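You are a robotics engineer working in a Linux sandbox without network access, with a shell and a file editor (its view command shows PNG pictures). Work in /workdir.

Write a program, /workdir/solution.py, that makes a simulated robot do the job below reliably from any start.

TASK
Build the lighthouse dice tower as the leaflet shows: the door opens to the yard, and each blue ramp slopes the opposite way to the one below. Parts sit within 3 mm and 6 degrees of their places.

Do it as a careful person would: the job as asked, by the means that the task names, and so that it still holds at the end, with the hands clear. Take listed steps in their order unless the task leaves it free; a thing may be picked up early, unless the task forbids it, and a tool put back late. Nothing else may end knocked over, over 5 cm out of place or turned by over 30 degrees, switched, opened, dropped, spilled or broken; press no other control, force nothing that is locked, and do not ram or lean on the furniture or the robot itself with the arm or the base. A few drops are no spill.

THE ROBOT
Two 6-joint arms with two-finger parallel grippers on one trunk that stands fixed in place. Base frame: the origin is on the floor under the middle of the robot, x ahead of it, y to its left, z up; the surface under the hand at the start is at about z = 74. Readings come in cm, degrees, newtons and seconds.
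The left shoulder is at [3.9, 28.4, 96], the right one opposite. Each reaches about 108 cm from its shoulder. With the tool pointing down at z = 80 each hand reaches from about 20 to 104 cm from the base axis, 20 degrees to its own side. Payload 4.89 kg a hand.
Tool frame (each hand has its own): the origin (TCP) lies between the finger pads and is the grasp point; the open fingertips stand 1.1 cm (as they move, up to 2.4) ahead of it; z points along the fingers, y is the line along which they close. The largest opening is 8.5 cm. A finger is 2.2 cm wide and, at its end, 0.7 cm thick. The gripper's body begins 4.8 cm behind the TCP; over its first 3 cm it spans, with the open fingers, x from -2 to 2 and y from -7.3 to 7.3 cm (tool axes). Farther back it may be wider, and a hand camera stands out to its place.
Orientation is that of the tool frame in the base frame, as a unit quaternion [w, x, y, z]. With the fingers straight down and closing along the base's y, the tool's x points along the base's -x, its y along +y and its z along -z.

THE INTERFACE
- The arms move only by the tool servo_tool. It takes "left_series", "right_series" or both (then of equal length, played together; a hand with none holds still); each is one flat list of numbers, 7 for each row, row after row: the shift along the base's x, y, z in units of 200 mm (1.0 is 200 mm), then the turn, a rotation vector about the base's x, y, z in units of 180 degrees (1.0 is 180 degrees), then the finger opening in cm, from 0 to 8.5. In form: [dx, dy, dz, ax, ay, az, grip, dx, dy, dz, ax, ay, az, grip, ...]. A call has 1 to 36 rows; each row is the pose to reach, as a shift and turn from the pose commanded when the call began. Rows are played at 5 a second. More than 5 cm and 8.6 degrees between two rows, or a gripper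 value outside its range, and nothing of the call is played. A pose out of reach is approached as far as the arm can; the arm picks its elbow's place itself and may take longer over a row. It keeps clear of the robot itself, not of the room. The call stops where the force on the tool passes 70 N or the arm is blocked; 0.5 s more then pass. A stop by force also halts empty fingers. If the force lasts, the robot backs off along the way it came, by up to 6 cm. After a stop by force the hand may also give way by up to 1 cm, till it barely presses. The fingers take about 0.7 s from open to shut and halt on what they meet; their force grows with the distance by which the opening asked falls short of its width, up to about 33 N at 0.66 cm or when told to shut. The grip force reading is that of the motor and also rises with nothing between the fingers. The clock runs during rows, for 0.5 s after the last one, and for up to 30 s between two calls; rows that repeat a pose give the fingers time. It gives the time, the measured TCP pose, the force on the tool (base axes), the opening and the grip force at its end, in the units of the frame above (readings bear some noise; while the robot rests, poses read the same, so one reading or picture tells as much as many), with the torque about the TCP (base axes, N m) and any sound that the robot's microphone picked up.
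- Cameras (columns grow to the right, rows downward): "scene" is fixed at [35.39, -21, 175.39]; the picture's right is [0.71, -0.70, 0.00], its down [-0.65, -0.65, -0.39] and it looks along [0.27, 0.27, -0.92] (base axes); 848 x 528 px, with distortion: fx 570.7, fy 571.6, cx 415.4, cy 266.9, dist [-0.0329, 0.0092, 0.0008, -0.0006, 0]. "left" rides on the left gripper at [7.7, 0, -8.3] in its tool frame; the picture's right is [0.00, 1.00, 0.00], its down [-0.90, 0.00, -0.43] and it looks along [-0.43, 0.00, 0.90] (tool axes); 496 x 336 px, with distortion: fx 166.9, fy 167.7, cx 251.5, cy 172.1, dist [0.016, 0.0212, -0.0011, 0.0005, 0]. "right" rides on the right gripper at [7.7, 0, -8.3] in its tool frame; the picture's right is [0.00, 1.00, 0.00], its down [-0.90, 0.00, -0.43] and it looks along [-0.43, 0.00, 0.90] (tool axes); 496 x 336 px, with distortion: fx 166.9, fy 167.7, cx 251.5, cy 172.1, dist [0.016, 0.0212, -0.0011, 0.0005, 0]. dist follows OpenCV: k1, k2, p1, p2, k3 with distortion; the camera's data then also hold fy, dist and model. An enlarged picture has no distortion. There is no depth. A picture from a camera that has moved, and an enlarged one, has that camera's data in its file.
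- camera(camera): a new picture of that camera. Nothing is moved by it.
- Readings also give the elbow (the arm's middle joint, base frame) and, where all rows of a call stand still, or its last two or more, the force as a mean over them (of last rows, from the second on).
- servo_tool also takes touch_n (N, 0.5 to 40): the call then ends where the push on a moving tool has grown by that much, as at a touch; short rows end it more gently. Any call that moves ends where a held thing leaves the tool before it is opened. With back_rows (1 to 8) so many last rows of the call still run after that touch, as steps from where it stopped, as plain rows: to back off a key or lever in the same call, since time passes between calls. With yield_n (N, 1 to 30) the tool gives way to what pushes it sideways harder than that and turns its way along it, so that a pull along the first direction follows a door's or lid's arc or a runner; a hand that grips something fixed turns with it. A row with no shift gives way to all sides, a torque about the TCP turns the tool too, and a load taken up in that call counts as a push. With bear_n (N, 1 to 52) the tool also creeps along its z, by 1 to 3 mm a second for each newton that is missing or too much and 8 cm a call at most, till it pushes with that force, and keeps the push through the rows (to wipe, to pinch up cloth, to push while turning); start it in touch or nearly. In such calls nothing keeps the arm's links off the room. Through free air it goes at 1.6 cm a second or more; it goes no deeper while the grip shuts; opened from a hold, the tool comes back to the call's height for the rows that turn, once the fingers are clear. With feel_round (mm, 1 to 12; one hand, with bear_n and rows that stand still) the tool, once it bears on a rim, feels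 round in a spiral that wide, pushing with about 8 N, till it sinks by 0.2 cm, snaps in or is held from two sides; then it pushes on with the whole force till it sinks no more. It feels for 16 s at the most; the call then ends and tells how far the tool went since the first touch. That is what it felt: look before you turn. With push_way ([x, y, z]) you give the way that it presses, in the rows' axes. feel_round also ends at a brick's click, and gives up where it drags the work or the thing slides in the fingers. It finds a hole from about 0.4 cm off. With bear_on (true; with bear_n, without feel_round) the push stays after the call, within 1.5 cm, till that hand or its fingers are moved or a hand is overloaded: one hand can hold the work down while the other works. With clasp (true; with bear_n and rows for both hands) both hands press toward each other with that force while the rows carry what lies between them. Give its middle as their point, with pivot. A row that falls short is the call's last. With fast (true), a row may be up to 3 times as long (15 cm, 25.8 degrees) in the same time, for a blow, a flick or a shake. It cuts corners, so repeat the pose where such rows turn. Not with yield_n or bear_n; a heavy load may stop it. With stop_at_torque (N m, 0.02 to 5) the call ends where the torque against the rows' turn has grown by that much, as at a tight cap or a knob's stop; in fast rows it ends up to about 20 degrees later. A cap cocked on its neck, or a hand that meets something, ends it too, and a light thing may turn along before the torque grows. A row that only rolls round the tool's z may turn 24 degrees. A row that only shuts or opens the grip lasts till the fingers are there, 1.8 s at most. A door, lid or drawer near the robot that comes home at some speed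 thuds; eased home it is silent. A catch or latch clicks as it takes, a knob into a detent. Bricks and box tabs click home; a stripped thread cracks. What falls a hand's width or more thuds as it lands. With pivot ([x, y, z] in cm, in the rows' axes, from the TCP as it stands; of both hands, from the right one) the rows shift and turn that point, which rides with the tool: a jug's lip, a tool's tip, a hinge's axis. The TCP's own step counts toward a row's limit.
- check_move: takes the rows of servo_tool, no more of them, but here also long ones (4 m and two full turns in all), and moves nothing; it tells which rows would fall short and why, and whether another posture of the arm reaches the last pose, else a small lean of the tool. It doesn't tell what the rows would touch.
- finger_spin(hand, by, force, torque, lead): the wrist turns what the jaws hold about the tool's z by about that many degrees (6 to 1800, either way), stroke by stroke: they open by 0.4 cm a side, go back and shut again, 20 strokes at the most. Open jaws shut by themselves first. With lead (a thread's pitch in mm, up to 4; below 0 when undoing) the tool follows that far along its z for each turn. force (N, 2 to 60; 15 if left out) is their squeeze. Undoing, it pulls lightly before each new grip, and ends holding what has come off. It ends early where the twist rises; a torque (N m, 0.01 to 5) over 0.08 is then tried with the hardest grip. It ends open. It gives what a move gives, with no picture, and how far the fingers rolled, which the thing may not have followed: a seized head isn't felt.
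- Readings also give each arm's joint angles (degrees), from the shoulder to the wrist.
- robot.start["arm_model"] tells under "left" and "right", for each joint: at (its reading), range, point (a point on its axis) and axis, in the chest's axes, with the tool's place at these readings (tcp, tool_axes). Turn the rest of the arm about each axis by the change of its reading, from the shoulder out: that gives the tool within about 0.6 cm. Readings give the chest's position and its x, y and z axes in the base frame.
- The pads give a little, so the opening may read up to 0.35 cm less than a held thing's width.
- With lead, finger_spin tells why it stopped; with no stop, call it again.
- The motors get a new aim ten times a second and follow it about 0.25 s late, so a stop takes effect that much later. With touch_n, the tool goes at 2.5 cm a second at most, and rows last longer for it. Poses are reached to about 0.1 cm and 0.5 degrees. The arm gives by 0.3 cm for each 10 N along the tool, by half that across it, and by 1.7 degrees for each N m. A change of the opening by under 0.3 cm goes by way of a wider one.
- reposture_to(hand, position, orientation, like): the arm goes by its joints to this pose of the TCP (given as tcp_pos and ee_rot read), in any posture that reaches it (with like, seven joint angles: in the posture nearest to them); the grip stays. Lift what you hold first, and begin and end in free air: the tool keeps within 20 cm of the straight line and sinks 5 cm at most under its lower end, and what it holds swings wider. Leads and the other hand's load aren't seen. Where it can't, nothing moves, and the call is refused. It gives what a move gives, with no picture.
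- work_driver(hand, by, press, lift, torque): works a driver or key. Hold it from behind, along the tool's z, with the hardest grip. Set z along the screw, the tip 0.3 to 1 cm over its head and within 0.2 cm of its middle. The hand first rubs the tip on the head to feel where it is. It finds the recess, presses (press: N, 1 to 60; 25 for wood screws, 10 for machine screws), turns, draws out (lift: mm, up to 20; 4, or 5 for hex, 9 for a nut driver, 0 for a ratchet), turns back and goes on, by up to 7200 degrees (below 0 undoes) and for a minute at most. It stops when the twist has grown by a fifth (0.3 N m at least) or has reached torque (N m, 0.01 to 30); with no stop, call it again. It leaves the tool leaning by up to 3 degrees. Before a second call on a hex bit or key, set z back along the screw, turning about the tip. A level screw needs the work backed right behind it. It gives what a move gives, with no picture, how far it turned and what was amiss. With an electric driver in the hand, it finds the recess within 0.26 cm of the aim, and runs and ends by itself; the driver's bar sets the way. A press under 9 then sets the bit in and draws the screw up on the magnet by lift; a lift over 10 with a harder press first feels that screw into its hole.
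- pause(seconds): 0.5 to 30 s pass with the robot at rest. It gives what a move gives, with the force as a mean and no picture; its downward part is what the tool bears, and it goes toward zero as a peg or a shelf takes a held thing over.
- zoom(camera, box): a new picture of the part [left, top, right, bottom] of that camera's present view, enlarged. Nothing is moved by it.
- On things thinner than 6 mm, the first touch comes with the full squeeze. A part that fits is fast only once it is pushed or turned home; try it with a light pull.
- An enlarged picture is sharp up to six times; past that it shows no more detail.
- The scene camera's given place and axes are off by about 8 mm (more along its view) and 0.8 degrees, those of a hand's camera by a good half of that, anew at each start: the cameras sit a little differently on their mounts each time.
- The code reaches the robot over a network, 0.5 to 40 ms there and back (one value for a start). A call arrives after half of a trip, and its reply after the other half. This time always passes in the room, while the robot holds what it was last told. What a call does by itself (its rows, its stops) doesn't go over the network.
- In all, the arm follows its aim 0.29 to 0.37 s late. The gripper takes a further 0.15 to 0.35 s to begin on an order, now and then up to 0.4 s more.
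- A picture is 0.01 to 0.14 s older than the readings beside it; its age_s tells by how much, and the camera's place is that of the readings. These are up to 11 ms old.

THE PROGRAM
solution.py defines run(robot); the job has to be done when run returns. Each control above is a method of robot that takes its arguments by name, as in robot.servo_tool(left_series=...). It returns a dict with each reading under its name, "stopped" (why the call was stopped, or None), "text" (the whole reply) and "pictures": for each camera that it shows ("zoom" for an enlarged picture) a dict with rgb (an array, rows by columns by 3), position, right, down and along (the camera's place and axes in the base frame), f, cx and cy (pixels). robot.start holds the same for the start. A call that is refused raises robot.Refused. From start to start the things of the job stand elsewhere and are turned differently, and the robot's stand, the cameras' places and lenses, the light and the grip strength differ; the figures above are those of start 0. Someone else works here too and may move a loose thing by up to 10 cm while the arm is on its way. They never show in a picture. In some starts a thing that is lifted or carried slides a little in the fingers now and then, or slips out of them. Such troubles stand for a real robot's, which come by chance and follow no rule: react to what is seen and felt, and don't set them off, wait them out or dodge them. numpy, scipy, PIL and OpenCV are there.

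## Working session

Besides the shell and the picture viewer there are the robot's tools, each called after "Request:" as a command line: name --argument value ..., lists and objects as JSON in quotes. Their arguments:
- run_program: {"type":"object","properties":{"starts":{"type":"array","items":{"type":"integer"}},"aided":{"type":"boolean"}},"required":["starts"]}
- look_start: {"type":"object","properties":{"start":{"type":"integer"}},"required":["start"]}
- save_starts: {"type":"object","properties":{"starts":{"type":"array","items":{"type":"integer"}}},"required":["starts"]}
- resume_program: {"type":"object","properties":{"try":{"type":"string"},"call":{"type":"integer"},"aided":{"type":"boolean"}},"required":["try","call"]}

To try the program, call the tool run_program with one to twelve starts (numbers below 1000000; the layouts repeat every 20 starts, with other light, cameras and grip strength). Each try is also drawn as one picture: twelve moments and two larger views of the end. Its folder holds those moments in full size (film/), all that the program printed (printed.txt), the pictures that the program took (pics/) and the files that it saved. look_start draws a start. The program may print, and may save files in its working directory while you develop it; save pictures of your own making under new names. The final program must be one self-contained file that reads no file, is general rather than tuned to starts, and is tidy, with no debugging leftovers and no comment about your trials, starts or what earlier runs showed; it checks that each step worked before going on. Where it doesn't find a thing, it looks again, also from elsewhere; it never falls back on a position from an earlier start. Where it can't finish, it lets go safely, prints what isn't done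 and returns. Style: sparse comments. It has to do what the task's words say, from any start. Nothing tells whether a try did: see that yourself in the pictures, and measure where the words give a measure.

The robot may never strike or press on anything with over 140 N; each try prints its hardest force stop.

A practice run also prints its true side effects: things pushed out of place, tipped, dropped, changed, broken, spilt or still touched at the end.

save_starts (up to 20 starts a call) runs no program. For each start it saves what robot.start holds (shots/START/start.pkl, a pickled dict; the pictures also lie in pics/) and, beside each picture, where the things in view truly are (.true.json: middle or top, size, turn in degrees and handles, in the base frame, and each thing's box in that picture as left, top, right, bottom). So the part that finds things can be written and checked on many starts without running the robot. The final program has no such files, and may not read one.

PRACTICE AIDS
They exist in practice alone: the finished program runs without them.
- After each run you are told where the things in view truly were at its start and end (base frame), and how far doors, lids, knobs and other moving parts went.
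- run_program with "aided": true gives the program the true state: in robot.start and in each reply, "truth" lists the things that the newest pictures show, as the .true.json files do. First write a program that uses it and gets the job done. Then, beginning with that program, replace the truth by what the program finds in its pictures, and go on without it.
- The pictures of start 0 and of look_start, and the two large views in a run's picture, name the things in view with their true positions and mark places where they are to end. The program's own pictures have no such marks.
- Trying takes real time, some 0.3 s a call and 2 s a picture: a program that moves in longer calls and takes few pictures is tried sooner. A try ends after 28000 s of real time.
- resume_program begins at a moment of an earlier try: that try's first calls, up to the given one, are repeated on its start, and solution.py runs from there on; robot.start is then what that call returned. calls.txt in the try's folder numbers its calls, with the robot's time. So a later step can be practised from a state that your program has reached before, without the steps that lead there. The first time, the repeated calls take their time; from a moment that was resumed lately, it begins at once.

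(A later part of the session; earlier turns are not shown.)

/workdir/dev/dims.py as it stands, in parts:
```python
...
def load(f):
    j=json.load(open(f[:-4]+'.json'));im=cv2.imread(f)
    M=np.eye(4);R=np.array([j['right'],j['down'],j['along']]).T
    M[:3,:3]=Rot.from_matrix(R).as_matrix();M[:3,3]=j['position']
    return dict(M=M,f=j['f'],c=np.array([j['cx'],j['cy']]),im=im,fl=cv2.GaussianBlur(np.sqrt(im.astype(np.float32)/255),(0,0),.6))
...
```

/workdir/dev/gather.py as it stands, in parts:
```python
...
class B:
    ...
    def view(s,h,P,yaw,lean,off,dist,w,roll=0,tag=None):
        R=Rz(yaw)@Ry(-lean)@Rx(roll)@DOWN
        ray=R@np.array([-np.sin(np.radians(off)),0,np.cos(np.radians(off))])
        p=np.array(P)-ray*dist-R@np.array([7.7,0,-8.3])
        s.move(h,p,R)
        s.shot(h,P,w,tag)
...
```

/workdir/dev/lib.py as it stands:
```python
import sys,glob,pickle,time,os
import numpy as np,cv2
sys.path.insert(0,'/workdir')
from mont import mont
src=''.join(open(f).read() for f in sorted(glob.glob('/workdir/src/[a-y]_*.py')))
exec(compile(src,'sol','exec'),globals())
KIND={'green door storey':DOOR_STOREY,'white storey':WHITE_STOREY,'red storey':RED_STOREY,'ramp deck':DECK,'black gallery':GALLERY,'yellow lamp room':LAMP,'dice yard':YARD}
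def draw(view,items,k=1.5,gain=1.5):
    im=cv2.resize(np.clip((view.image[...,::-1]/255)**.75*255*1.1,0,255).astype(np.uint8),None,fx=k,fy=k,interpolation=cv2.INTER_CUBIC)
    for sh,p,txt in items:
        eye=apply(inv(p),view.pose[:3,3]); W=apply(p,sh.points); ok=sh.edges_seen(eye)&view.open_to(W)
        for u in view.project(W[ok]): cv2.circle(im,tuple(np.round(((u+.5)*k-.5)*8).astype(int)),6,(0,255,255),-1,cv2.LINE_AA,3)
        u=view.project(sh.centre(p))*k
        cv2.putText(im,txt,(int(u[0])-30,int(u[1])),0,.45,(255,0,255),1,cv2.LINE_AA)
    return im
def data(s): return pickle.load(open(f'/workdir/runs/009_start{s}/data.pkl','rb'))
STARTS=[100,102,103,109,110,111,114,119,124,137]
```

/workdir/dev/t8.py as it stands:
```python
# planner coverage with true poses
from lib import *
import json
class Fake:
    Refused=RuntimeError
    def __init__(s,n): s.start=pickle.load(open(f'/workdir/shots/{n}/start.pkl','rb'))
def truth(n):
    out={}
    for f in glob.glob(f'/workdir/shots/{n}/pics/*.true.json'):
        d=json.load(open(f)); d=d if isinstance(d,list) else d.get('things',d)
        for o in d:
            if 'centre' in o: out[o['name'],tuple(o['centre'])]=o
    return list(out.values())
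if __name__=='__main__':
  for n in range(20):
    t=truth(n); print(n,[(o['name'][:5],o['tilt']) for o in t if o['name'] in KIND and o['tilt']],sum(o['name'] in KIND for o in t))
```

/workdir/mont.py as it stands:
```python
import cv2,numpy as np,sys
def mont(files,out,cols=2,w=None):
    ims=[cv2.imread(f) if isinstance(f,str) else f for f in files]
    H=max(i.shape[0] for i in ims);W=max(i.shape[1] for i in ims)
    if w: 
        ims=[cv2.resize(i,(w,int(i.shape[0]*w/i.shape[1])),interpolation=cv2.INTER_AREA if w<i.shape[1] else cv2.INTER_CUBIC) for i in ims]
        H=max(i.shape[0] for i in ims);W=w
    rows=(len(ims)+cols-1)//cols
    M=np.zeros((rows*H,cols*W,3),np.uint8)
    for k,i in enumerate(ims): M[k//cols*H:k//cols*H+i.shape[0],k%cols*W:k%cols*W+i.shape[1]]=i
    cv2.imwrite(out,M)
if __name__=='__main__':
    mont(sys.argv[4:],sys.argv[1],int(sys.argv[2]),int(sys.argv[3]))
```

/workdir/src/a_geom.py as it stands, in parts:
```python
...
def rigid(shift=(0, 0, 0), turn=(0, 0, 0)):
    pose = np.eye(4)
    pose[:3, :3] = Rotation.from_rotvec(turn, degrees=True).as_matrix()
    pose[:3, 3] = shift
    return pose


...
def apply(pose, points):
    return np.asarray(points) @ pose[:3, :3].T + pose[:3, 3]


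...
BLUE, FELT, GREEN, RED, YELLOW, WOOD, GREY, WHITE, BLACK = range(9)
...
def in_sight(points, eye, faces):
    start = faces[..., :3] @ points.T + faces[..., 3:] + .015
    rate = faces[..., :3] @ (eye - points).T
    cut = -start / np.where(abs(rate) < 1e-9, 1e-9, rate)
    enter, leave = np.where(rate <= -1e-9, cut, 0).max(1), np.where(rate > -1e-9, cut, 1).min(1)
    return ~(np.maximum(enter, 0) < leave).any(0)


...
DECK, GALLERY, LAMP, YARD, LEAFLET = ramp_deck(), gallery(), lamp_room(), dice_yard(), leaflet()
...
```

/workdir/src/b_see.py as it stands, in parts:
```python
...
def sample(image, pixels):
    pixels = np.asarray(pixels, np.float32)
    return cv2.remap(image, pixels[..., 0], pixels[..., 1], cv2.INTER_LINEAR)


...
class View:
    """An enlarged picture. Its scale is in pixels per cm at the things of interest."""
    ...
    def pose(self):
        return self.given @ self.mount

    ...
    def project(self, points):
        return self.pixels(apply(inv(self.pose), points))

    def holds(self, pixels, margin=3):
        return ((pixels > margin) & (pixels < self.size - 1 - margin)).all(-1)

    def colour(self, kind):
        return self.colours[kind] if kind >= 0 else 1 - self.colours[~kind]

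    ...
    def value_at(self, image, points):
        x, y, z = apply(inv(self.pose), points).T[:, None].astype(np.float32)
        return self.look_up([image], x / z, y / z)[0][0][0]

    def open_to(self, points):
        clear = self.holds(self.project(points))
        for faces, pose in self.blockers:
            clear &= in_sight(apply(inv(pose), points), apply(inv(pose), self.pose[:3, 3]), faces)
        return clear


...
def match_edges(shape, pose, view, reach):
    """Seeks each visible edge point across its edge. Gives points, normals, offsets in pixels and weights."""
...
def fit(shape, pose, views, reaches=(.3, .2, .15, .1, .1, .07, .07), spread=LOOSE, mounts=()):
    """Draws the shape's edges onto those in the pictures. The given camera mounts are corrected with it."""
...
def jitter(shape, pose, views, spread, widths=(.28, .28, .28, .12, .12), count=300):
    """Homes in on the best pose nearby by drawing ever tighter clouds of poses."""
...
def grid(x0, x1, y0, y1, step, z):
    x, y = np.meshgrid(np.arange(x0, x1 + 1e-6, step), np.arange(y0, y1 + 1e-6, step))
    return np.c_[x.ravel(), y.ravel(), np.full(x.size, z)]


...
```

```bash
cd /workdir; cat > lg.sh <<'E'
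#!/bin/sh
# lg.sh run start [from-call] [to-call]
awk -v a=${3:-0} -v b=${4:-9999} '{n=substr($0,2,4)+0} n>=a&&n<=b' runs/$1_start$2/log.txt | grep -v 'settled\|stock' | sed -e 's/  */ /g' | cut -c1-170
E
chmod +x lg.sh; ./lg.sh 012 104 195 | uniq | head -40; echo; ./lg.sh 012 106 | head -60
```

```text
[198 339.5 56] inhand [-0.025, 0.014, 1.436] [ 0.03 0.01 -3.44] yaw 0.1 tilt 0.2 5.2 like 0.64 d=[ 0.11 0.03 -0.1 ] yaw -3.0 tilt 0
[200 344.6 57] tower [61.79 7.56 89.38] yaw 89.9 tilt 0.0 moved [ 0.01 0.01 -0.03] like 0.73 d=[ 0.09 0.06 -0.07] yaw 90.0 tilt 0
[201 344.6 58] inhand [-0.523, -0.081, 0.2] [-1.08 -0.11 -1.39] yaw -15.8 tilt 53.3 5.2 like 0.54 d=[ 0.5 -0.05 1.11] yaw -1.0 tilt 0
[203 349.9 58] touch at [61.16 7.37 96.78] short 3.4 [0.2, -0.6, 1.9]
[205 350.9 58] inhand [0.194, -0.542, -0.827] [-1.78 -0.58 -0.39] yaw -21.3 tilt 52.4 5.24 like 0.44 d=[-1.61 -1.08 1.14] yaw 17.0 tilt 53
[210 357.1 58] STOPPED stopped in row 2 (right hand): the force on the tool passed its limit at 73 N (the readings are from after the stop); the commanded pose is now the
[213 360.4 58] touch at [62.42 8.32 93.89] short 1.31 [0.1, -0.3, 3.4]
[215 361.8 60] inhand [-0.664, -0.862, -0.365] [-0.87 -0.88 -0.91] yaw -25.3 tilt 50.3 5.18 like 0.40 d=[-1.45 -1.58 -0.2 ] yaw 22.0 tilt 5
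[223 372.4 60] touch at [61.32 8.3 92.83] short 1.25 [0.8, 0.2, 2.3]
[225 373.8 62] TROUBLE in look_in_hand Trouble('the white storey cannot be made out in the hand')
[225 373.8 64] TROUBLE in set_down Trouble('no clear way for the right arm')
[225 373.8 65] TROUBLE in set_down Trouble('no clear way for the right arm')
[225 373.8 66] TROUBLE in set_down Trouble('no clear way for the right arm')
[225 373.8 67] TROUBLE in set_down Trouble('no clear way for the right arm')
[225 373.8 69] TROUBLE in set_down Trouble('no clear way for the right arm')
[225 373.8 70] TROUBLE in set_down Trouble('no clear way for the right arm')
[225 373.8 72] TROUBLE in set_down Trouble('no clear way for the right arm')
[225 373.8 74] TROUBLE in set_down Trouble('no clear way for the right arm')
[225 373.8 75] TROUBLE in set_down Trouble('no clear way for the right arm')
[225 373.8 77] TROUBLE in set_down Trouble('no clear way for the right arm')
[225 373.8 78] TROUBLE in set_down Trouble('no clear way for the right arm')
[225 373.8 79] TROUBLE in set_down Trouble('no clear way for the right arm')
[225 373.8 80] TROUBLE in set_down Trouble('no clear way for the right arm')
[225 373.8 81] TROUBLE in set_down Trouble('no clear way for the right arm')
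[225 373.8 83] TROUBLE in set_down Trouble('no clear way for the right arm')
[227 403.0 83] END

[ 39 63.1 12] TROUBLE in calibrate Trouble('the pictures of the yard do not agree')
[ 77 125.1 20] TROUBLE in calibrate Trouble('the pictures of the yard do not agree')
[115 186.4 28] calibrated [61.83 7.5 73.96] yaw -90.0 tilt 0.0 [(array([0.23, 0.17, 0.08]), array([ 0.06, -0.35, -0.3 ])), (array([ 0.77, -0.31, 0.22]), array([0.67, 0.77
[118 208.8 43] door [ 59.41 -12.57 74.81] yaw 167.9 tilt 0.0 0.53 like 0.80 d=[ 0.11 0.03 -0.09] yaw 168.0 tilt 0
[118 208.8 46] CHOSE green door storey [ 59.41 -12.57 74.81] yaw 167.9 tilt 0.0 left (90, 0) False
[121 219.0 46] inspect True [ 59.32 -12.63 74.86] yaw 167.9 tilt 0.2 like 0.72 d=[ 0.03 -0.03 -0.04] yaw 168.0 tilt 0
[127 229.7 47] inhand [-0.006, 0.074, 1.968] [-0. 0.07 -4.47] yaw -89.9 tilt 0.2 5.2 like 0.72 d=[ 0.09 -0.04 -0.12] yaw 168.0 tilt 0
[129 234.7 47] TROUBLE in sight_tower Trouble('the top of the tower is not where it was')
[132 244.5 48] touch at [36.04 -0.02 78.37] short 1.17 [-0.2, 0.2, 1.0]
[134 248.6 48] SET DOWN [36.1 0.03 73.9 ] yaw -134.9 tilt 0.0
[150 274.6 52] confirm False levels 0 [61.81 7.48 75.36] yaw -89.9 tilt 0.0 False
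[150 274.6 93] REVIEWED 0 [61.81 7.48 73.96] yaw -89.9 tilt 0.0
[156 318.3 94] door [36.07 0.05 73.95] yaw -135.1 tilt 0.0 0.56 like 0.81 d=[ 0.07 0.05 -0.05] yaw -135.0 tilt 0
[156 318.3 96] CHOSE green door storey [36.07 0.05 73.95] yaw -135.1 tilt 0.0 left (90, 0) False
[159 327.1 96] inspect True [36.11 -0.03 73.89] yaw -135.0 tilt 0.2 like 0.68 d=[ 0.11 -0.04 -0.11] yaw -135.0 tilt 0
[165 337.9 97] inhand [0.009, 0.026, 1.916] [-0. 0.01 -4.42] yaw -90.3 tilt 0.4 5.21 like 0.74 d=[ 0.14 -0.08 -0.15] yaw -135.0 tilt 0
[167 342.1 97] TROUBLE in sight_tower Trouble('the top of the tower is not where it was')
[170 352.0 98] touch at [36.07 -0.11 78.29] short 1.12 [-0.3, -0.4, 2.0]
[172 355.9 98] SET DOWN [36.1 -0.05 73.87] yaw -135.1 tilt 0.3
[188 379.8 103] confirm False levels 0 [61.79 7.52 75.36] yaw -89.8 tilt 0.0 False
[188 379.8 158] REVIEWED 0 [61.79 7.52 73.96] yaw -89.8 tilt 0.0
[190 412.2 158] door [36.03 0.04 73.9 ] yaw -135.0 tilt 0.1 0.58 like 0.83 d=[ 0.02 0.04 -0.1 ] yaw -135.0 tilt 0
[190 412.2 161] CHOSE green door storey [36.03 0.04 73.9 ] yaw -135.0 tilt 0.1 left (90, 0) False
[192 418.9 162] inspect True [36.07 0.01 73.9 ] yaw -135.0 tilt 0.4 like 0.67 d=[ 0.06 0. -0.1 ] yaw -135.0 tilt 0
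[198 429.9 162] inhand [-0.021, 0.017, 1.919] [ 0.04 0. -4.42] yaw -90.0 tilt 0.6 5.17 like 0.73 d=[ 0.06 -0.04 -0.15] yaw -135.0 tilt 0
[200 434.2 163] TROUBLE in sight_tower Trouble('the top of the tower is not where it was')
[203 444.6 164] touch at [36.07 -0.06 78.31] short 1.09 [0.8, 0.3, 0.3]
[205 448.6 164] SET DOWN [36.1 -0.04 73.89] yaw -134.9 tilt 0.1
[221 476.3 172] confirm False levels 0 [61.79 7.49 75.36] yaw -89.8 tilt 0.0 False
[221 476.3 220] REVIEWED 0 [61.79 7.49 73.96] yaw -89.8 tilt 0.0
[224 513.0 221] door [36.03 0.06 73.96] yaw -134.9 tilt 0.0 0.56 like 0.80 d=[ 0.03 0.06 -0.04] yaw -135.0 tilt 0
[224 513.0 224] CHOSE green door storey [36.03 0.06 73.96] yaw -134.9 tilt 0.0 left (90, 0) False
[227 523.6 225] inspect True [36.06 -0.02 73.9 ] yaw -134.8 tilt 0.2 like 0.69 d=[ 0.06 -0.01 -0.1 ] yaw -135.0 tilt 0
[233 534.3 225] inhand [-0.032, 0.003, 2.022] [ 0.03 0.01 -4.52] yaw -90.0 tilt 0.2 5.2 like 0.72 d=[ 0.1 -0.09 -0.14] yaw -135.0 tilt 0
[235 538.4 226] TROUBLE in sight_tower Trouble('the top of the tower is not where it was')
[238 548.7 227] touch at [35.99 0.12 78.44] short 1.19 [-0.1, -1.1, 0.5]
[240 552.8 227] SET DOWN [36.01 0.1 73.92] yaw -135.0 tilt 0.1
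[256 578.0 233] confirm False levels 0 [61.8 7.52 75.36] yaw -89.9 tilt 0.0 False
[256 578.0 274] REVIEWED 0 [61.8 7.52 73.96] yaw -89.9 tilt 0.0
[256 578.0 274] TROUBLE in advance Trouble('the green door storey is not in sight')
[272 634.6 279] confirm False levels 0 [61.82 7.48 75.36] yaw -89.9 tilt 0.0 False
[272 634.6 336] REVIEWED 0 [61.82 7.48 73.96] yaw -89.9 tilt 0.0
[280 681.9 337] door [35.99 0.23 73.92] yaw -134.8 tilt 0.1 0.57 like 0.83 d=[ 0.09 0.02 -0.08] yaw -135.0 tilt 0
[280 681.9 339] CHOSE green door storey [35.99 0.23 73.92] yaw -134.8 tilt 0.1 left (90, 0) False
[282 687.8 340] inspect True [36.05 0.15 73.91] yaw -134.6 tilt 0.6 like 0.68 d=[ 0.13 -0.07 -0.09] yaw -135.0 tilt 0
[288 698.5 341] inhand [-0.026, 0.023, 1.936] [ 0.04 0. -4.44] yaw -89.9 tilt 0.6 5.15 like 0.73 d=[ 0.08 -0.04 -0.17] yaw -135.0 tilt 0
[290 702.7 341] TROUBLE in sight_tower Trouble('the top of the tower is not where it was')
[293 712.9 343] touch at [36.01 0.03 78.34] short 1.11 [-0.4, 0.4, 0.2]
[295 716.8 343] SET DOWN [36.07 0.07 73.9 ] yaw -135.1 tilt 0.4
[311 742.1 349] confirm False levels 0 [61.81 7.52 75.36] yaw -89.8 tilt 0.0 False
[311 742.1 397] REVIEWED 0 [61.81 7.52 73.96] yaw -89.8 tilt 0.0
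[313 774.6 398] door [35.98 0.13 73.9 ] yaw -135.1 tilt 0.1 0.59 like 0.82 d=[ 0.08 0.03 -0.1 ] yaw -135.0 tilt 0
[313 774.6 400] CHOSE green door storey [35.98 0.13 73.9 ] yaw -135.1 tilt 0.1 left (90, 0) False
[315 780.3 400] inspect True [36.01 0.06 73.9 ] yaw -135.1 tilt 0.1 like 0.68 d=[ 0.12 -0.04 -0.1 ] yaw -135.0 tilt 0
[321 790.9 400] inhand [-0.083, 0.037, 1.974] [ 0.1 0.04 -4.47] yaw -89.8 tilt 0.4 5.19 like 0.73 d=[ 0.11 -0.04 -0.11] yaw -135.0 tilt 0
[323 794.9 401] TROUBLE in sight_tower Trouble('the top of the tower is not where it was')
[326 805.0 402] touch at [36.08 -0.01 78.37] short 1.19 [0.9, -0.5, -0.4]
[328 808.9 402] SET DOWN [36.13 -0. 73.89] yaw -135.0 tilt 0.5
[344 834.5 407] confirm False levels 0 [61.8 7.49 75.36] yaw -89.9 tilt 0.0 False
[344 834.5 449] REVIEWED 0 [61.8 7.49 73.96] yaw -89.9 tilt 0.0
```

View /workdir/runs/012_start104/film.png

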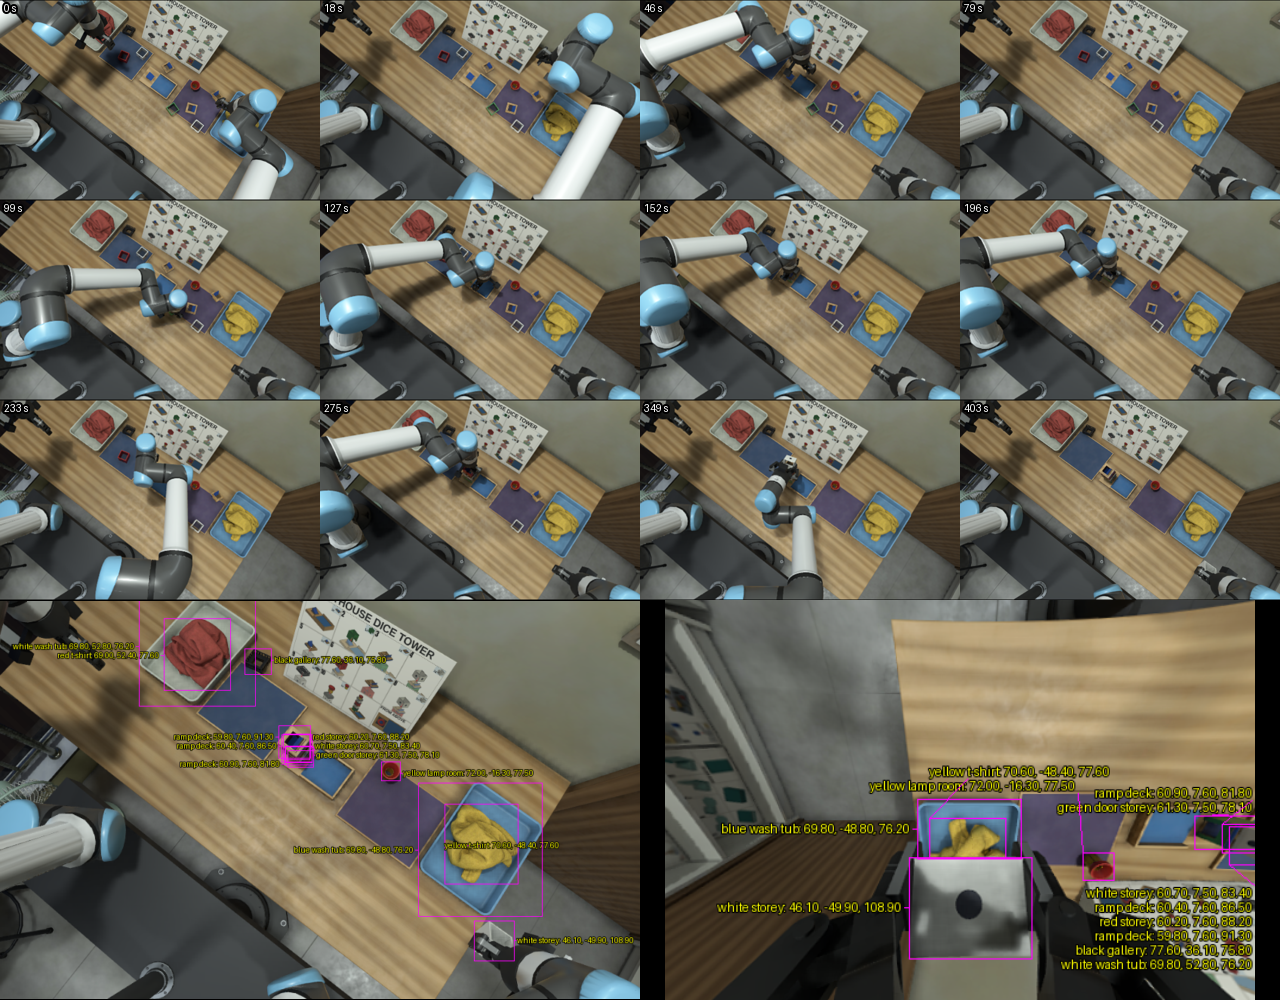

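```bash
cd /workdir; ls runs/012_start106/pics | head -30 | tr '\n' ' '; python3 mont.py /tmp/m.png 4 400 runs/012_start104/o198_hand.jpg runs/012_start104/o201_hand.jpg runs/012_start104/o205_hand.jpg runs/012_start104/o215_hand.jpg runs/012_start106/pics/*0{14,16,18,20,22,129}*zoom*.png 2>&1 | tail -1
```

```text
000_left.json 000_left.png 000_right.json 000_right.png 000_scene.json 000_scene.png 006_zoom.json 006_zoom.png 008_zoom.json 008_zoom.png 011_zoom.json 011_zoom.png 015_zoom.json 015_zoom.png 017_zoom.json 017_zoom.png 019_zoom.json 019_zoom.png 022_zoom.json 022_zoom.png 024_zoom.json 024_zoom.png 026_zoom.json 026_zoom.png 029_zoom.json 029_zoom.png 033_zoom.json 033_zoom.png 037_zoom.json 037_zoom.png AttributeError: 'NoneType' object has no attribute 'shape'
```

```bash
cd /workdir; ls runs/012_start106/pics | grep png | sed -n 15,55p | tr '\n' ' '; P=runs/012_start106/pics; python3 mont.py /tmp/m.png 4 400 runs/012_start104/o198_hand.jpg runs/012_start104/o201_hand.jpg runs/012_start104/o205_hand.jpg runs/012_start104/o215_hand.jpg $P/022_zoom.png $P/024_zoom.png $P/026_zoom.png $P/029_zoom.png $P/033_zoom.png $P/037_zoom.png $(ls $P/0[34]*_zoom.png | sed -n 3,4p)
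```

```text
037_zoom.png 040_zoom.png 042_zoom.png 045_zoom.png 049_zoom.png 054_zoom.png 056_zoom.png 058_zoom.png 062_zoom.png 064_zoom.png 067_zoom.png 070_zoom.png 072_zoom.png 074_zoom.png 077_zoom.png 081_zoom.png 085_zoom.png 087_zoom.png 089_zoom.png 092_zoom.png 095_zoom.png 100_zoom.png 102_zoom.png 105_zoom.png 108_zoom.png 110_zoom.png 113_zoom.png 115_zoom.png 118_zoom.png 120_zoom.png 122_zoom.png 126_zoom.png 129_zoom.png 132_zoom.png 134_zoom.png 136_zoom.png 140_zoom.png 144_zoom.png 148_zoom.png 154_zoom.png 157_zoom.png 
```

View /tmp/m.png

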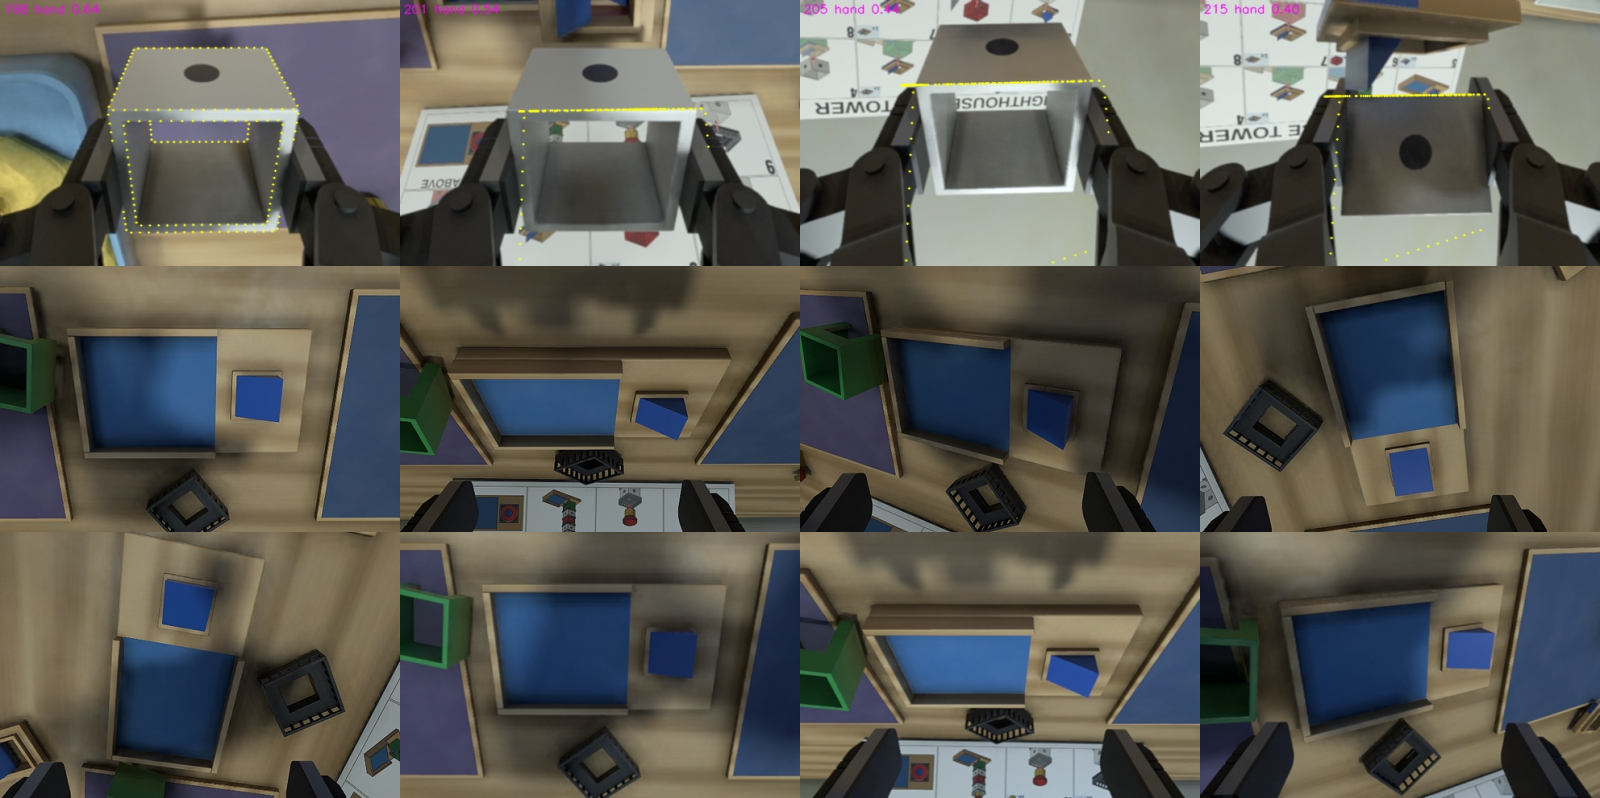

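```bash
cd /workdir; cat runs/012_start106/pics/129_zoom.json; echo; cat runs/012_start106/calls.txt | sed -n 125,131p | cut -c1-150; cat >> dev/lib.py <<'E'
import json
from PIL import Image
def picture(path):
    p=json.load(open(path[:-4]+'.json')); p['rgb']=np.array(Image.open(path).convert('RGB')); return p
def parts_of(shape,pose,view):
    _,_,o,w=match_edges(shape,pose,view,.1)
    e=(w*np.exp(-(o/max(1,.06*view.scale))**2)).sum()/(15+len(w))
    spots=apply(pose,shape.spots); seen=view.open_to(spots)&in_sight(shape.spots,apply(inv(pose),view.pose[:3,3]),shape.faces)
    return round(float(e),2),{int(k):round(float(view.value_at(view.colour(k),spots[seen&(shape.colours==k)]).mean()),2) for k in np.unique(shape.colours[seen])}
def views_of(run): 
    for n,tag,name,p,pic,depth,mount,bl in pickle.load(open(f'{run}/views.pkl','rb')):
        yield n,tag,[s for s in KIND.values() if s.name==name][0],p,View(pic,depth,mount,bl)
E
cd dev; python3 - <<'E'
from lib import *
Y=rigid((61.8,7.5,74),(0,0,-90))
for n in (22,24,26,29,33,37,40,42,45,49):
    v=View(picture(f'../runs/012_start106/pics/{n:03d}_zoom.png'),28,np.eye(4))
    p=fit(YARD,jitter(YARD,Y,[v],(.5,.5,.5,1,1,1)),[v]); print(n,p[:3,3].round(2),parts_of(YARD,p,v),sample(v.image,v.project(apply(p,[(0,4,1.4),(9,0,1.4)]))[None])[0].round())
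E
```

```text
{"position": [55.08, 1.72, 108.12], "right": [-0.0034, 1.0, -0.0005], "down": [0.9027, 0.0032, 0.4303], "along": [0.4303, 0.0011, -0.9027], "f": 440.6, "cx": 249.3, "cy": 267.8, "age_s": 0.039}
125 227.7 s servo_tool
126 229.7 s servo_tool
127 229.7 s zoom
128 234.7 s servo_tool
129 234.7 s zoom
130 239.3 s servo_tool
131 242.0 s servo_tool
22 [62.5   6.43 73.62] (0.61, {1: 1.0, 5: 0.87}) [[119. 106.  79.]
 [ 44.  79. 121.]]
24 [62.17  6.39 74.46] (0.84, {1: 1.0, 5: 0.99}) [[112.  99.  77.]
 [ 47.  82. 126.]]
26 [62.23  6.71 74.84] (0.84, {1: 1.0, 5: 0.6}) [[117. 101.  72.]
 [ 23.  45.  75.]]
29 [63.13  7.78 74.47] (0.81, {1: 1.0, 5: 0.96}) [[125. 109.  80.]
 [ 23.  47.  78.]]
33 [60.87  6.81 74.22] (0.8, {1: 1.0, 5: 0.84}) [[113. 101.  78.]
 [ 24.  49.  80.]]
37 [61.68  7.5  73.87] (0.8, {1: 1.0, 5: 0.23}) [[86. 79. 66.]
 [26. 51. 91.]]
40 [61.72  7.39 73.85] (0.79, {1: 1.0, 5: 0.88}) [[142. 126.  99.]
 [ 58. 105. 162.]]
42 [61.68  7.43 73.94] (0.84, {1: 1.0, 5: 0.85}) [[137. 122.  90.]
 [ 23.  47.  87.]]
45 [61.86  7.3  73.96] (0.85, {1: 1.0, 5: 0.49}) [[127. 114.  89.]
 [ 27.  53.  92.]]
49 [61.76  7.59 73.88] (0.8, {1: 1.0, 5: 0.26}) [[128. 118.  95.]
 [ 28.  56.  96.]]
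```

```bash
cd /workdir/dev; cat > t9.py <<'E'
from lib import *
from t8 import truth
def ab(c): c=np.log(c+4.); return np.array([c[0]-c[1],c[2]-c[1]]).round(2)
for run in sorted(glob.glob('../runs/01[12]_start*')):
    n=int(run.split('start')[1]); y=[o for o in truth(n%20) if o['name']=='dice yard'][0]['centre']
    Y=rigid((y[0],y[1]+5.5,74),(0,0,-90)); fs=sorted(glob.glob(run+'/pics/*zoom.png'))
    out=[]
    for grp in (fs[11:16],fs[6:11]):
        w,f=[],[]
        for x in grp:
            v=View(picture(x),28,np.eye(4)); P=apply(Y,YARD.spots)
            c=sample(v.image,v.project(P)[None])[0]; w+=list(c[YARD.colours==WOOD]); f+=list(c[YARD.colours==FELT])
        out.append((ab(np.median(w,0)),ab(np.median(f,0))))
    tb=[]
    for grp in (fs[0:3],fs[3:6]):
        v=View(picture(grp[0]),45,np.eye(4)); P=grid(30,42,-35,35,1,74); u=v.project(P); tb.append(ab(np.median(sample(v.image,u[v.holds(u)][None])[0],0)))
    print(n,'L wood,felt',*out[0],'table',tb[0],'| R',*out[1],'table',tb[1])
E
python3 t9.py; grep -c stock ../runs/012*/log.txt; ../lg.sh 012 105 | head -0; cd ..; grep -h 'TROUBLE\|SET DOWN\|around' runs/012_start10[0135]/log.txt | cut -c1-150
```

```text
101 L wood,felt [ 0.13 -0.31] [-0.44  0.37] table [ 0.18 -0.34] | R [ 0.2  -0.33] [-0.39  0.32] table [ 0.19 -0.32]
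102 L wood,felt [ 0.19 -0.37] [-0.47  0.34] table [ 0.18 -0.32] | R [ 0.19 -0.3 ] [-0.42  0.35] table [ 0.17 -0.28]
100 L wood,felt [ 0.17 -0.3 ] [-0.46  0.35] table [ 0.17 -0.27] | R [ 0.16 -0.26] [-0.48  0.35] table [ 0.12 -0.24]
101 L wood,felt [ 0.14 -0.29] [-0.43  0.36] table [ 0.18 -0.34] | R [ 0.19 -0.34] [-0.41  0.32] table [ 0.19 -0.33]
103 L wood,felt [ 0.13 -0.23] [-0.52  0.42] table [ 0.14 -0.27] | R [ 0.15 -0.27] [-0.52  0.44] table [ 0.12 -0.25]
104 L wood,felt [ 0.16 -0.29] [-0.49  0.33] table [ 0.13 -0.28] | R [ 0.12 -0.29] [-0.48  0.36] table [ 0.1  -0.25]
105 L wood,felt [ 0.17 -0.33] [-0.5  0.3] table [ 0.15 -0.34] | R [ 0.14 -0.29] [-0.52  0.36] table [ 0.12 -0.25]
106 L wood,felt [ 0.07 -0.1 ] [-0.59  0.51] table [ 0.07 -0.2 ] | R [ 0.12 -0.2 ] [-0.52  0.35] table [ 0.1  -0.24]
../runs/012_start100/log.txt:18
../runs/012_start101/log.txt:9
../runs/012_start103/log.txt:9
../runs/012_start104/log.txt:9
../runs/012_start105/log.txt:20
../runs/012_start106/log.txt:109
[104  192.4    39] TROUBLE in play Trouble('the white storey slipped out')
[247  468.4   116] TROUBLE in choose Trouble('no way to take the black gallery')
[260  485.4   119] TROUBLE in review Trouble('the dice yard is not in sight')
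[316  619.6   163] SET DOWN [43.48 -0.14 75.58] yaw 179.9 tilt 79.2
[ 97  179.1    37] TROUBLE in advance Trouble('the fingers met something on the way to the white storey')
[217  400.9    96] TROUBLE in choose Trouble('no way to take the white storey')
[231  421.1   100] TROUBLE in review Trouble('the dice yard is not in sight')
[250  456.4   137] TROUBLE in advance Trouble('the white storey is not in sight')
[301  620.2   189] SET DOWN [41.09  4.92 77.03] yaw -135.2 tilt 90.0
[305  629.0   192]  around black gallery [42.    3.99 77.03] [('black gallery', '[44.46  1.87 77.44] yaw -77.2 tilt 175.7')] None
[318  668.7   204] SET DOWN [35.12 -7.02 76.91] yaw -45.2 tilt 89.7
[323  684.1   209]  around black gallery [36.04 -7.94 76.91] [('black gallery', '[ 38.74 -12.12  74.81] yaw 29.8 tilt 10.7')] Noneawk: fatal: cannot open file `runs/012_start105/log.txt' for reading: No such file or directory
```

```bash
cd /workdir; f(){ awk -v a=$2 -v b=$3 '{n=substr($0,2,4)+0} n>=a&&n<=b' runs/012_start$1/log.txt | grep -v 'settled' | sed -e 's/  */ /g' | cut -c1-150; }; f 100 85 130; echo; f 100 240 325 | grep -v 'inhand\|touch'; echo; f 105 90 125; echo; f 105 215 345 | grep -v 'touch'
```

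```text
[ 92 168.1 34] touch at [66.74 12.72 82.01] short 0.39 [-0.5, -1.0, 0.1]
[ 92 168.1 34] INSERTED [-0.05 0.05 0.01] q [ 14.6 36.3 91.6 128.1 91. 104.4]
[ 95 171.9 35] confirm True levels 2 [66.82 12.52 79.87] yaw 89.8 tilt 0.9 like 0.71 d=[ 0.13 -0. 0.02] yaw 90.0 tilt 0
[ 95 171.9 37] CHOSE white storey [79.48 -0.13 73.98] yaw -7.5 tilt 0.2 left (0, 0) False
[ 97 178.5 38] inspect True [79.5 -0.17 74. ] yaw -7.3 tilt 0.5 like 0.75 d=[ 0.08 0.03 -0. ] yaw -97.0 tilt 0
[103 189.0 38] inhand [-0.083, 0.013, 1.537] [ 0.05 0.03 -3.54] yaw -0.2 tilt 1.1 5.2 like 0.54 d=[ 0.14 -0.02 -0.02] yaw -97.0 tilt 0
[104 192.4 39] STOPPED stopped in row 10 (left hand): the held thing left the tool; the commanded pose is now the measured one
[104 192.4 39] SOUND heard: thud
[104 192.4 39] TROUBLE in play Trouble('the white storey slipped out')
[121 219.6 43] confirm False levels 2 [66.86 12.47 81.17] yaw -89.9 tilt 0.0 like 0.03 d=[ 0.16 -0.03 1.67] yaw 90.0 tilt 0
[123 221.1 43] confirm True levels 2 [66.85 12.5 79.87] yaw 89.6 tilt 0.6 like 0.74 d=[0.13 0.01 0.02] yaw 90.0 tilt 0
[123 221.1 74] stock white storey [ 56.9 -11.35 74.6 ] yaw 21.1 tilt 10.4
[123 221.1 74] stock ramp deck [ 66.87 -27.13 75.2 ] yaw -78.8 tilt 0.4
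[123 221.1 74] stock white storey [80.51 0.45 74.03] yaw -0.8 tilt 0.9
[123 221.1 74] stock red storey [66.63 39.18 74.59] yaw 27.0 tilt 1.0
[123 221.1 74] stock ramp deck [ 49.64 -20.8 74.04] yaw -50.5 tilt 1.3
[123 221.1 74] stock lamp room [ 82.31 -25.98 75.72] yaw 9.0 tilt 78.7
[123 221.1 74] stock black gallery [78.79 26.42 78.42] yaw -55.6 tilt 169.5
[123 221.1 74] REVIEWED 2 [66.86 12.47 73.97] yaw -89.9 tilt 0.0
[123 221.1 76] CHOSE white storey [80.51 0.45 74.03] yaw -0.8 tilt 0.9 left (0, 0) False
[125 253.1 76] inspect True [80.52 0.41 73.97] yaw -0.7 tilt 0.5 like 0.74 d=[ 0.11 0.01 -0.03] yaw -91.0 tilt 0

[241 444.5 102] INSERTED [0.06 0.1 0.03] q [32.4 48.6 49.9 98.4 90.1 32.5]
[244 448.6 102] confirm True levels 7 [66.77 12.56 90.72] yaw -0.2 tilt 0.2 like 0.60 d=[ 0.08 0.06 -0.08] yaw 0.0 tilt 0
[244 448.6 114] CHOSE black gallery [78.79 26.42 78.42] yaw -55.6 tilt 169.5 left (270, -135) [44.7 0. 76.95] yaw 0.0 tilt 90.0
[247 468.4 115] inspect True [78.97 26.17 75.7 ] yaw 151.2 tilt 165.3 like 0.49 d=[-0.42 -0.71 -1.75] yaw 141.0 tilt 0
[247 468.4 116] TROUBLE in choose Trouble('no way to take the black gallery')
[260 485.4 119] TROUBLE in review Trouble('the dice yard is not in sight')
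[277 517.8 124] confirm False levels 7 [66.85 12.46 94.27] yaw -89.8 tilt 0.0 like 0.08 
[279 519.5 125] confirm True levels 7 [66.76 12.49 90.74] yaw -90.1 tilt 0.3 like 0.57 d=[ 0.06 -0.02 -0.06] yaw 0.0 tilt 0
[279 519.5 144] stock lamp room [ 82.32 -25.94 75.79] yaw 23.9 tilt 80.0
[279 519.5 144] stock black gallery [79.12 26.32 75.25] yaw 50.9 tilt 0.0
[279 519.5 144] REVIEWED 7 [66.85 12.46 73.97] yaw -89.8 tilt 0.0
[279 519.5 146] CHOSE black gallery [79.12 26.32 75.25] yaw 50.9 tilt 0.0 left (270, 0) False
[281 545.1 147] inspect True [79.33 26.56 74.85] yaw 50.5 tilt 0.6 like 0.59 d=[ 0.14 -0.04 -0.05] yaw 141.0 tilt 0
[289 561.7 149] tower [66.76 12.49 90.71] yaw -90.2 tilt 0.0 moved [-0. 0. -0.06] like 0.63 d=[ 0.06 -0.01 -0.09] yaw 0.0 tilt 0
[299 573.1 150] INSERTED [-0.13 0.03 0.05] q [ 14.2 26.5 83.3 109.9 89.4 14.2]
[302 576.9 150] confirm True levels 8 [66.64 12.57 94.27] yaw 90.0 tilt 1.2 like 0.70 d=[0.04 0.04 0.07] yaw 180.0 tilt 0
[302 576.9 162] CHOSE lamp room [ 82.32 -25.94 75.79] yaw -169.0 tilt 80.0 right (180, -75) [43.45 0. 75.72] yaw 0.0 tilt 79.0
[305 595.4 162] inspect True [ 82.34 -25.86 75.76] yaw -169.3 tilt 78.8 like 0.55 d=[ 0.14 0.12 -0.04] yaw -80.0 tilt 79
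[316 619.6 163] SET DOWN [43.48 -0.14 75.58] yaw 179.9 tilt 79.2
[316 619.6 165] CHOSE lamp room [43.48 -0.14 75.58] yaw 179.8 tilt 79.2 right (180, -30) False
[318 624.1 166] inspect True [43.43 -0.44 75.74] yaw 178.3 tilt 78.9 like 0.72 d=[ 0.08 0.07 -0.06] yaw -92.0 tilt 79

[ 91 164.1 35] confirm True levels 2 [56.84 17.67 79.89] yaw 90.1 tilt 0.4 like 0.70 d=[0.04 0.05 0.04] yaw 90.0 tilt 0
[ 91 164.1 36] CHOSE white storey [60.98 47.31 74.76] yaw -2.0 tilt 1.0 left (0, 0) False
[ 94 172.8 37] inspect True [61.02 47.21 74.83] yaw -2.0 tilt 0.6 like 0.74 d=[ 0.1 0.11 -0.07] yaw 88.0 tilt 0
[ 96 177.6 37] touch at [61.18 47.12 79.5 ] short 0.7 [-0.7, 0.4, 1.4]
[ 97 179.1 37] TROUBLE in advance Trouble('the fingers met something on the way to the white storey')
[113 205.3 42] confirm False levels 2 [57.04 17.98 81.14] yaw -90.2 tilt 0.0 like 0.04 d=[0.24 0.38 1.64] yaw 90.0 tilt 0
[115 206.9 42] confirm True levels 2 [56.9 17.69 79.84] yaw 90.0 tilt 0.6 like 0.75 d=[ 0.08 0.09 -0.01] yaw 90.0 tilt 0
[115 206.9 74] stock white storey [ 56.94 -12.87 74.63] yaw 59.3 tilt 0.8
[115 206.9 74] stock ramp deck [ 47.08 -13.73 74.74] yaw 152.6 tilt 0.1
[115 206.9 74] stock ramp deck [ 67.38 -19.99 74.32] yaw 136.0 tilt 2.3
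[115 206.9 74] stock lamp room [69.1 6.26 73.97] yaw 10.3 tilt 1.0
[115 206.9 74] stock red storey [57.38 37.63 74.85] yaw 75.3 tilt 0.6
[115 206.9 74] stock black gallery [69.34 36.16 74.91] yaw 65.1 tilt 0.4
[115 206.9 74] stock white storey [104.49 -0.44 77.11] yaw -74.9 tilt 94.6
[115 206.9 74] REVIEWED 2 [57.04 17.98 73.94] yaw -90.2 tilt 0.0
[115 206.9 76] CHOSE white storey [ 56.94 -12.87 74.63] yaw 59.3 tilt 0.8 left (270, 0) False
[117 239.4 77] inspect True [ 56.94 -12.73 74.81] yaw 59.4 tilt 0.4 like 0.75 d=[ 0.13 0.07 -0.09] yaw 149.0 tilt 0
[123 250.2 77] inhand [-0.039, 0.122, 1.45] [ 0.05 0.11 -3.45] yaw 90.2 tilt 0.4 5.2 like 0.71 d=[ 0.17 0.11 -0.13] yaw 149.0 tilt 0
[125 254.3 78] tower [56.87 17.65 79.84] yaw 90.0 tilt 0.0 moved [-0.03 -0.03 0. ] like 0.64 d=[ 0.07 0.05 -0.01] yaw 90.0 tilt 0

[217 400.9 94] confirm True levels 6 [56.72 17.54 89.4 ] yaw 89.8 tilt 0.2 like 0.80 d=[ 0.11 0.14 -0.05] yaw 90.0 tilt 0
[217 400.9 96] TROUBLE in choose Trouble('no way to take the white storey')
[231 421.1 100] TROUBLE in review Trouble('the dice yard is not in sight')
[248 454.7 105] confirm False levels 6 [56.93 17.11 90.74] yaw -90.0 tilt 0.0 like 0.02 d=[ 0.33 -0.29 1.64] yaw 90.0 tilt 0
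[250 456.4 105] confirm True levels 6 [56.69 17.5 89.43] yaw 89.8 tilt 0.1 like 0.76 d=[ 0.09 0.1 -0.02] yaw 90.0 tilt 0
[250 456.4 137] stock lamp room [69.13 6.21 73.96] yaw 41.9 tilt 0.6
[250 456.4 137] REVIEWED 6 [56.93 17.11 73.94] yaw -90.0 tilt 0.0
[250 456.4 137] TROUBLE in advance Trouble('the white storey is not in sight')
[266 509.9 142] confirm False levels 6 [56.85 17.6 90.74] yaw -90.0 tilt 0.0 like 0.03 d=[0.25 0.2 1.64] yaw 90.0 tilt 0
[268 511.4 143] confirm True levels 6 [56.71 17.49 89.41] yaw 89.8 tilt 0.3 like 0.80 d=[ 0.1 0.08 -0.04] yaw 90.0 tilt 0
[268 511.4 171] stock white storey [61.01 47.37 74.71] yaw -1.9 tilt 1.0
[268 511.4 171] stock lamp room [69.11 6.18 73.95] yaw 16.4 tilt 0.3
[268 511.4 171] stock black gallery [69.46 35.91 78.02] yaw 63.4 tilt 170.6
[268 511.4 171] REVIEWED 6 [56.85 17.6 73.94] yaw -90.0 tilt 0.0
[268 511.4 173] CHOSE white storey [61.01 47.37 74.71] yaw -1.9 tilt 1.0 left (90, 0) False
[270 544.7 174] inspect True [60.95 47.18 74.81] yaw -2.0 tilt 0.4 like 0.72 d=[ 0.05 0.06 -0.09] yaw 88.0 tilt 0
[276 555.6 174] inhand [0.012, -0.033, 1.457] [-0. -0.03 -3.46] yaw -90.0 tilt 0.2 5.21 like 0.68 d=[ 0.07 0.05 -0.09] yaw 88.0 tilt 0
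[279 562.5 175] tower [56.71 17.49 89.46] yaw 90.0 tilt 0.0 moved [0. 0. 0.01] like 0.77 d=[0.11 0.09 0.01] yaw 90.0 tilt 0
[280 562.5 175] inhand [-0.027, 0.082, 1.443] [ 0.03 0.09 -3.44] yaw -90.1 tilt 0.1 5.21 like 0.51 d=[ 0.06 0.07 -0.1 ] yaw 0.0 tilt 0
[283 566.6 176] inhand [-0.018, 0.075, 1.443] [ 0.02 0.08 -3.44] yaw -90.1 tilt 0.2 5.21 like 0.52 d=[ 0.13 0.11 -0.14] yaw 0.0 tilt 0
[284 569.8 176] INSERTED [ 0.06 0.04 -0.07] q [ 12. 14.1 104.6 118.8 89.9 12. ]
[287 573.8 176] confirm True levels 7 [56.73 17.53 90.64] yaw -90.1 tilt 0.2 like 0.64 d=[ 0.14 0.13 -0.16] yaw 0.0 tilt 0
[287 573.8 186] CHOSE black gallery [69.46 35.91 78.02] yaw 63.4 tilt 170.6 left (90, -120) [41.08 4.92 76.92] yaw -45.0 tilt 90.0
[289 588.8 187] inspect True [69.16 36.4 77.12] yaw -104.6 tilt 176.0 like 0.47 d=[-0.06 0.34 -0.38] yaw 65.0 tilt 0
[295 600.3 188] inhand [-0.485, 0.123, 1.737] [-0.53 0.09 -0.92] yaw -86.5 tilt 128.8 6.05 like 0.43 d=[-0.15 -0.12 -0.4 ] yaw 66.0 tilt 1
[301 620.2 189] SET DOWN [41.09 4.92 77.03] yaw -135.2 tilt 90.0
[301 620.2 190] CHOSE black gallery [41.09 4.92 77.03] yaw -135.2 tilt 90.0 left (90, -30) False
[305 629.0 192] around black gallery [42. 3.99 77.03] [('black gallery', '[44.46 1.87 77.44] yaw -77.2 tilt 175.7')] None
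[305 629.0 192] inspect False [41.09 4.92 77.03] yaw -135.2 tilt 90.0 like 0.09 
[305 629.0 203] CHOSE black gallery [44.46 1.87 77.44] yaw -77.2 tilt 175.7 left (0, -120) [35.08 -7.08 76.92] yaw -45.0 tilt 90.0
[307 643.3 203] inspect True [44.56 1.73 77.29] yaw -44.7 tilt 174.6 like 0.54 d=[0.14 0.04 0.5 ] yaw -50.0 tilt 5
[313 654.4 204] inhand [-0.616, 0.016, 1.502] [-0.39 -0.31 -0.74] yaw 28.6 tilt 125.7 6.0 like 0.45 d=[-0.08 0.14 0.37] yaw -50.0 tilt 5
[318 668.7 204] SET DOWN [35.12 -7.02 76.91] yaw -45.2 tilt 89.7
[318 668.7 206] CHOSE black gallery [35.12 -7.02 76.91] yaw -45.2 tilt 89.7 right (0, -30) False
[323 684.1 209] around black gallery [36.04 -7.94 76.91] [('black gallery', '[ 38.74 -12.12 74.81] yaw 29.8 tilt 10.7')] None
[323 684.1 209] inspect False [35.12 -7.02 76.91] yaw -45.2 tilt 89.7 like 0.02 
[323 684.1 211] CHOSE black gallery [ 38.74 -12.12 74.81] yaw 29.8 tilt 10.7 left (270, 0) False
[326 695.4 212] inspect True [ 38.77 -12.23 73.95] yaw 29.9 tilt 0.3 like 0.71 d=[ 0.17 0.06 -0.05] yaw -60.0 tilt 0
[332 707.1 213] inhand [-0.04, 0.109, 1.063] [ 0.05 0.13 -2.36] yaw 89.3 tilt 0.9 6.01 like 0.73 d=[ 0.06 0.08 -0.05] yaw -61.0 tilt 1
[334 712.8 213] tower [56.73 17.53 90.7 ] yaw -90.0 tilt 0.0 moved [-0. -0.01 -0.06] like 0.63 d=[ 0.13 0.13 -0.1 ] yaw 0.0 tilt 0
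[335 712.8 214] inhand [-0.127, 0.071, 1.023] [ 0.13 0.09 -2.32] yaw 89.4 tilt 1.0 6.01 like 0.73 d=[ 0.07 0.14 -0.04] yaw 0.0 tilt 0
[338 716.4 214] inhand [-0.118, 0.064, 1.054] [ 0.12 0.09 -2.35] yaw 89.3 tilt 1.0 6.01 like 0.70 d=[ 0.08 0.06 -0.1 ] yaw 0.0 tilt 0
[345 725.9 214] INSERTED [-0. 0.03 -0. ] q [ 11.6 12.4 102.9 115.2 89. 12.1]
```

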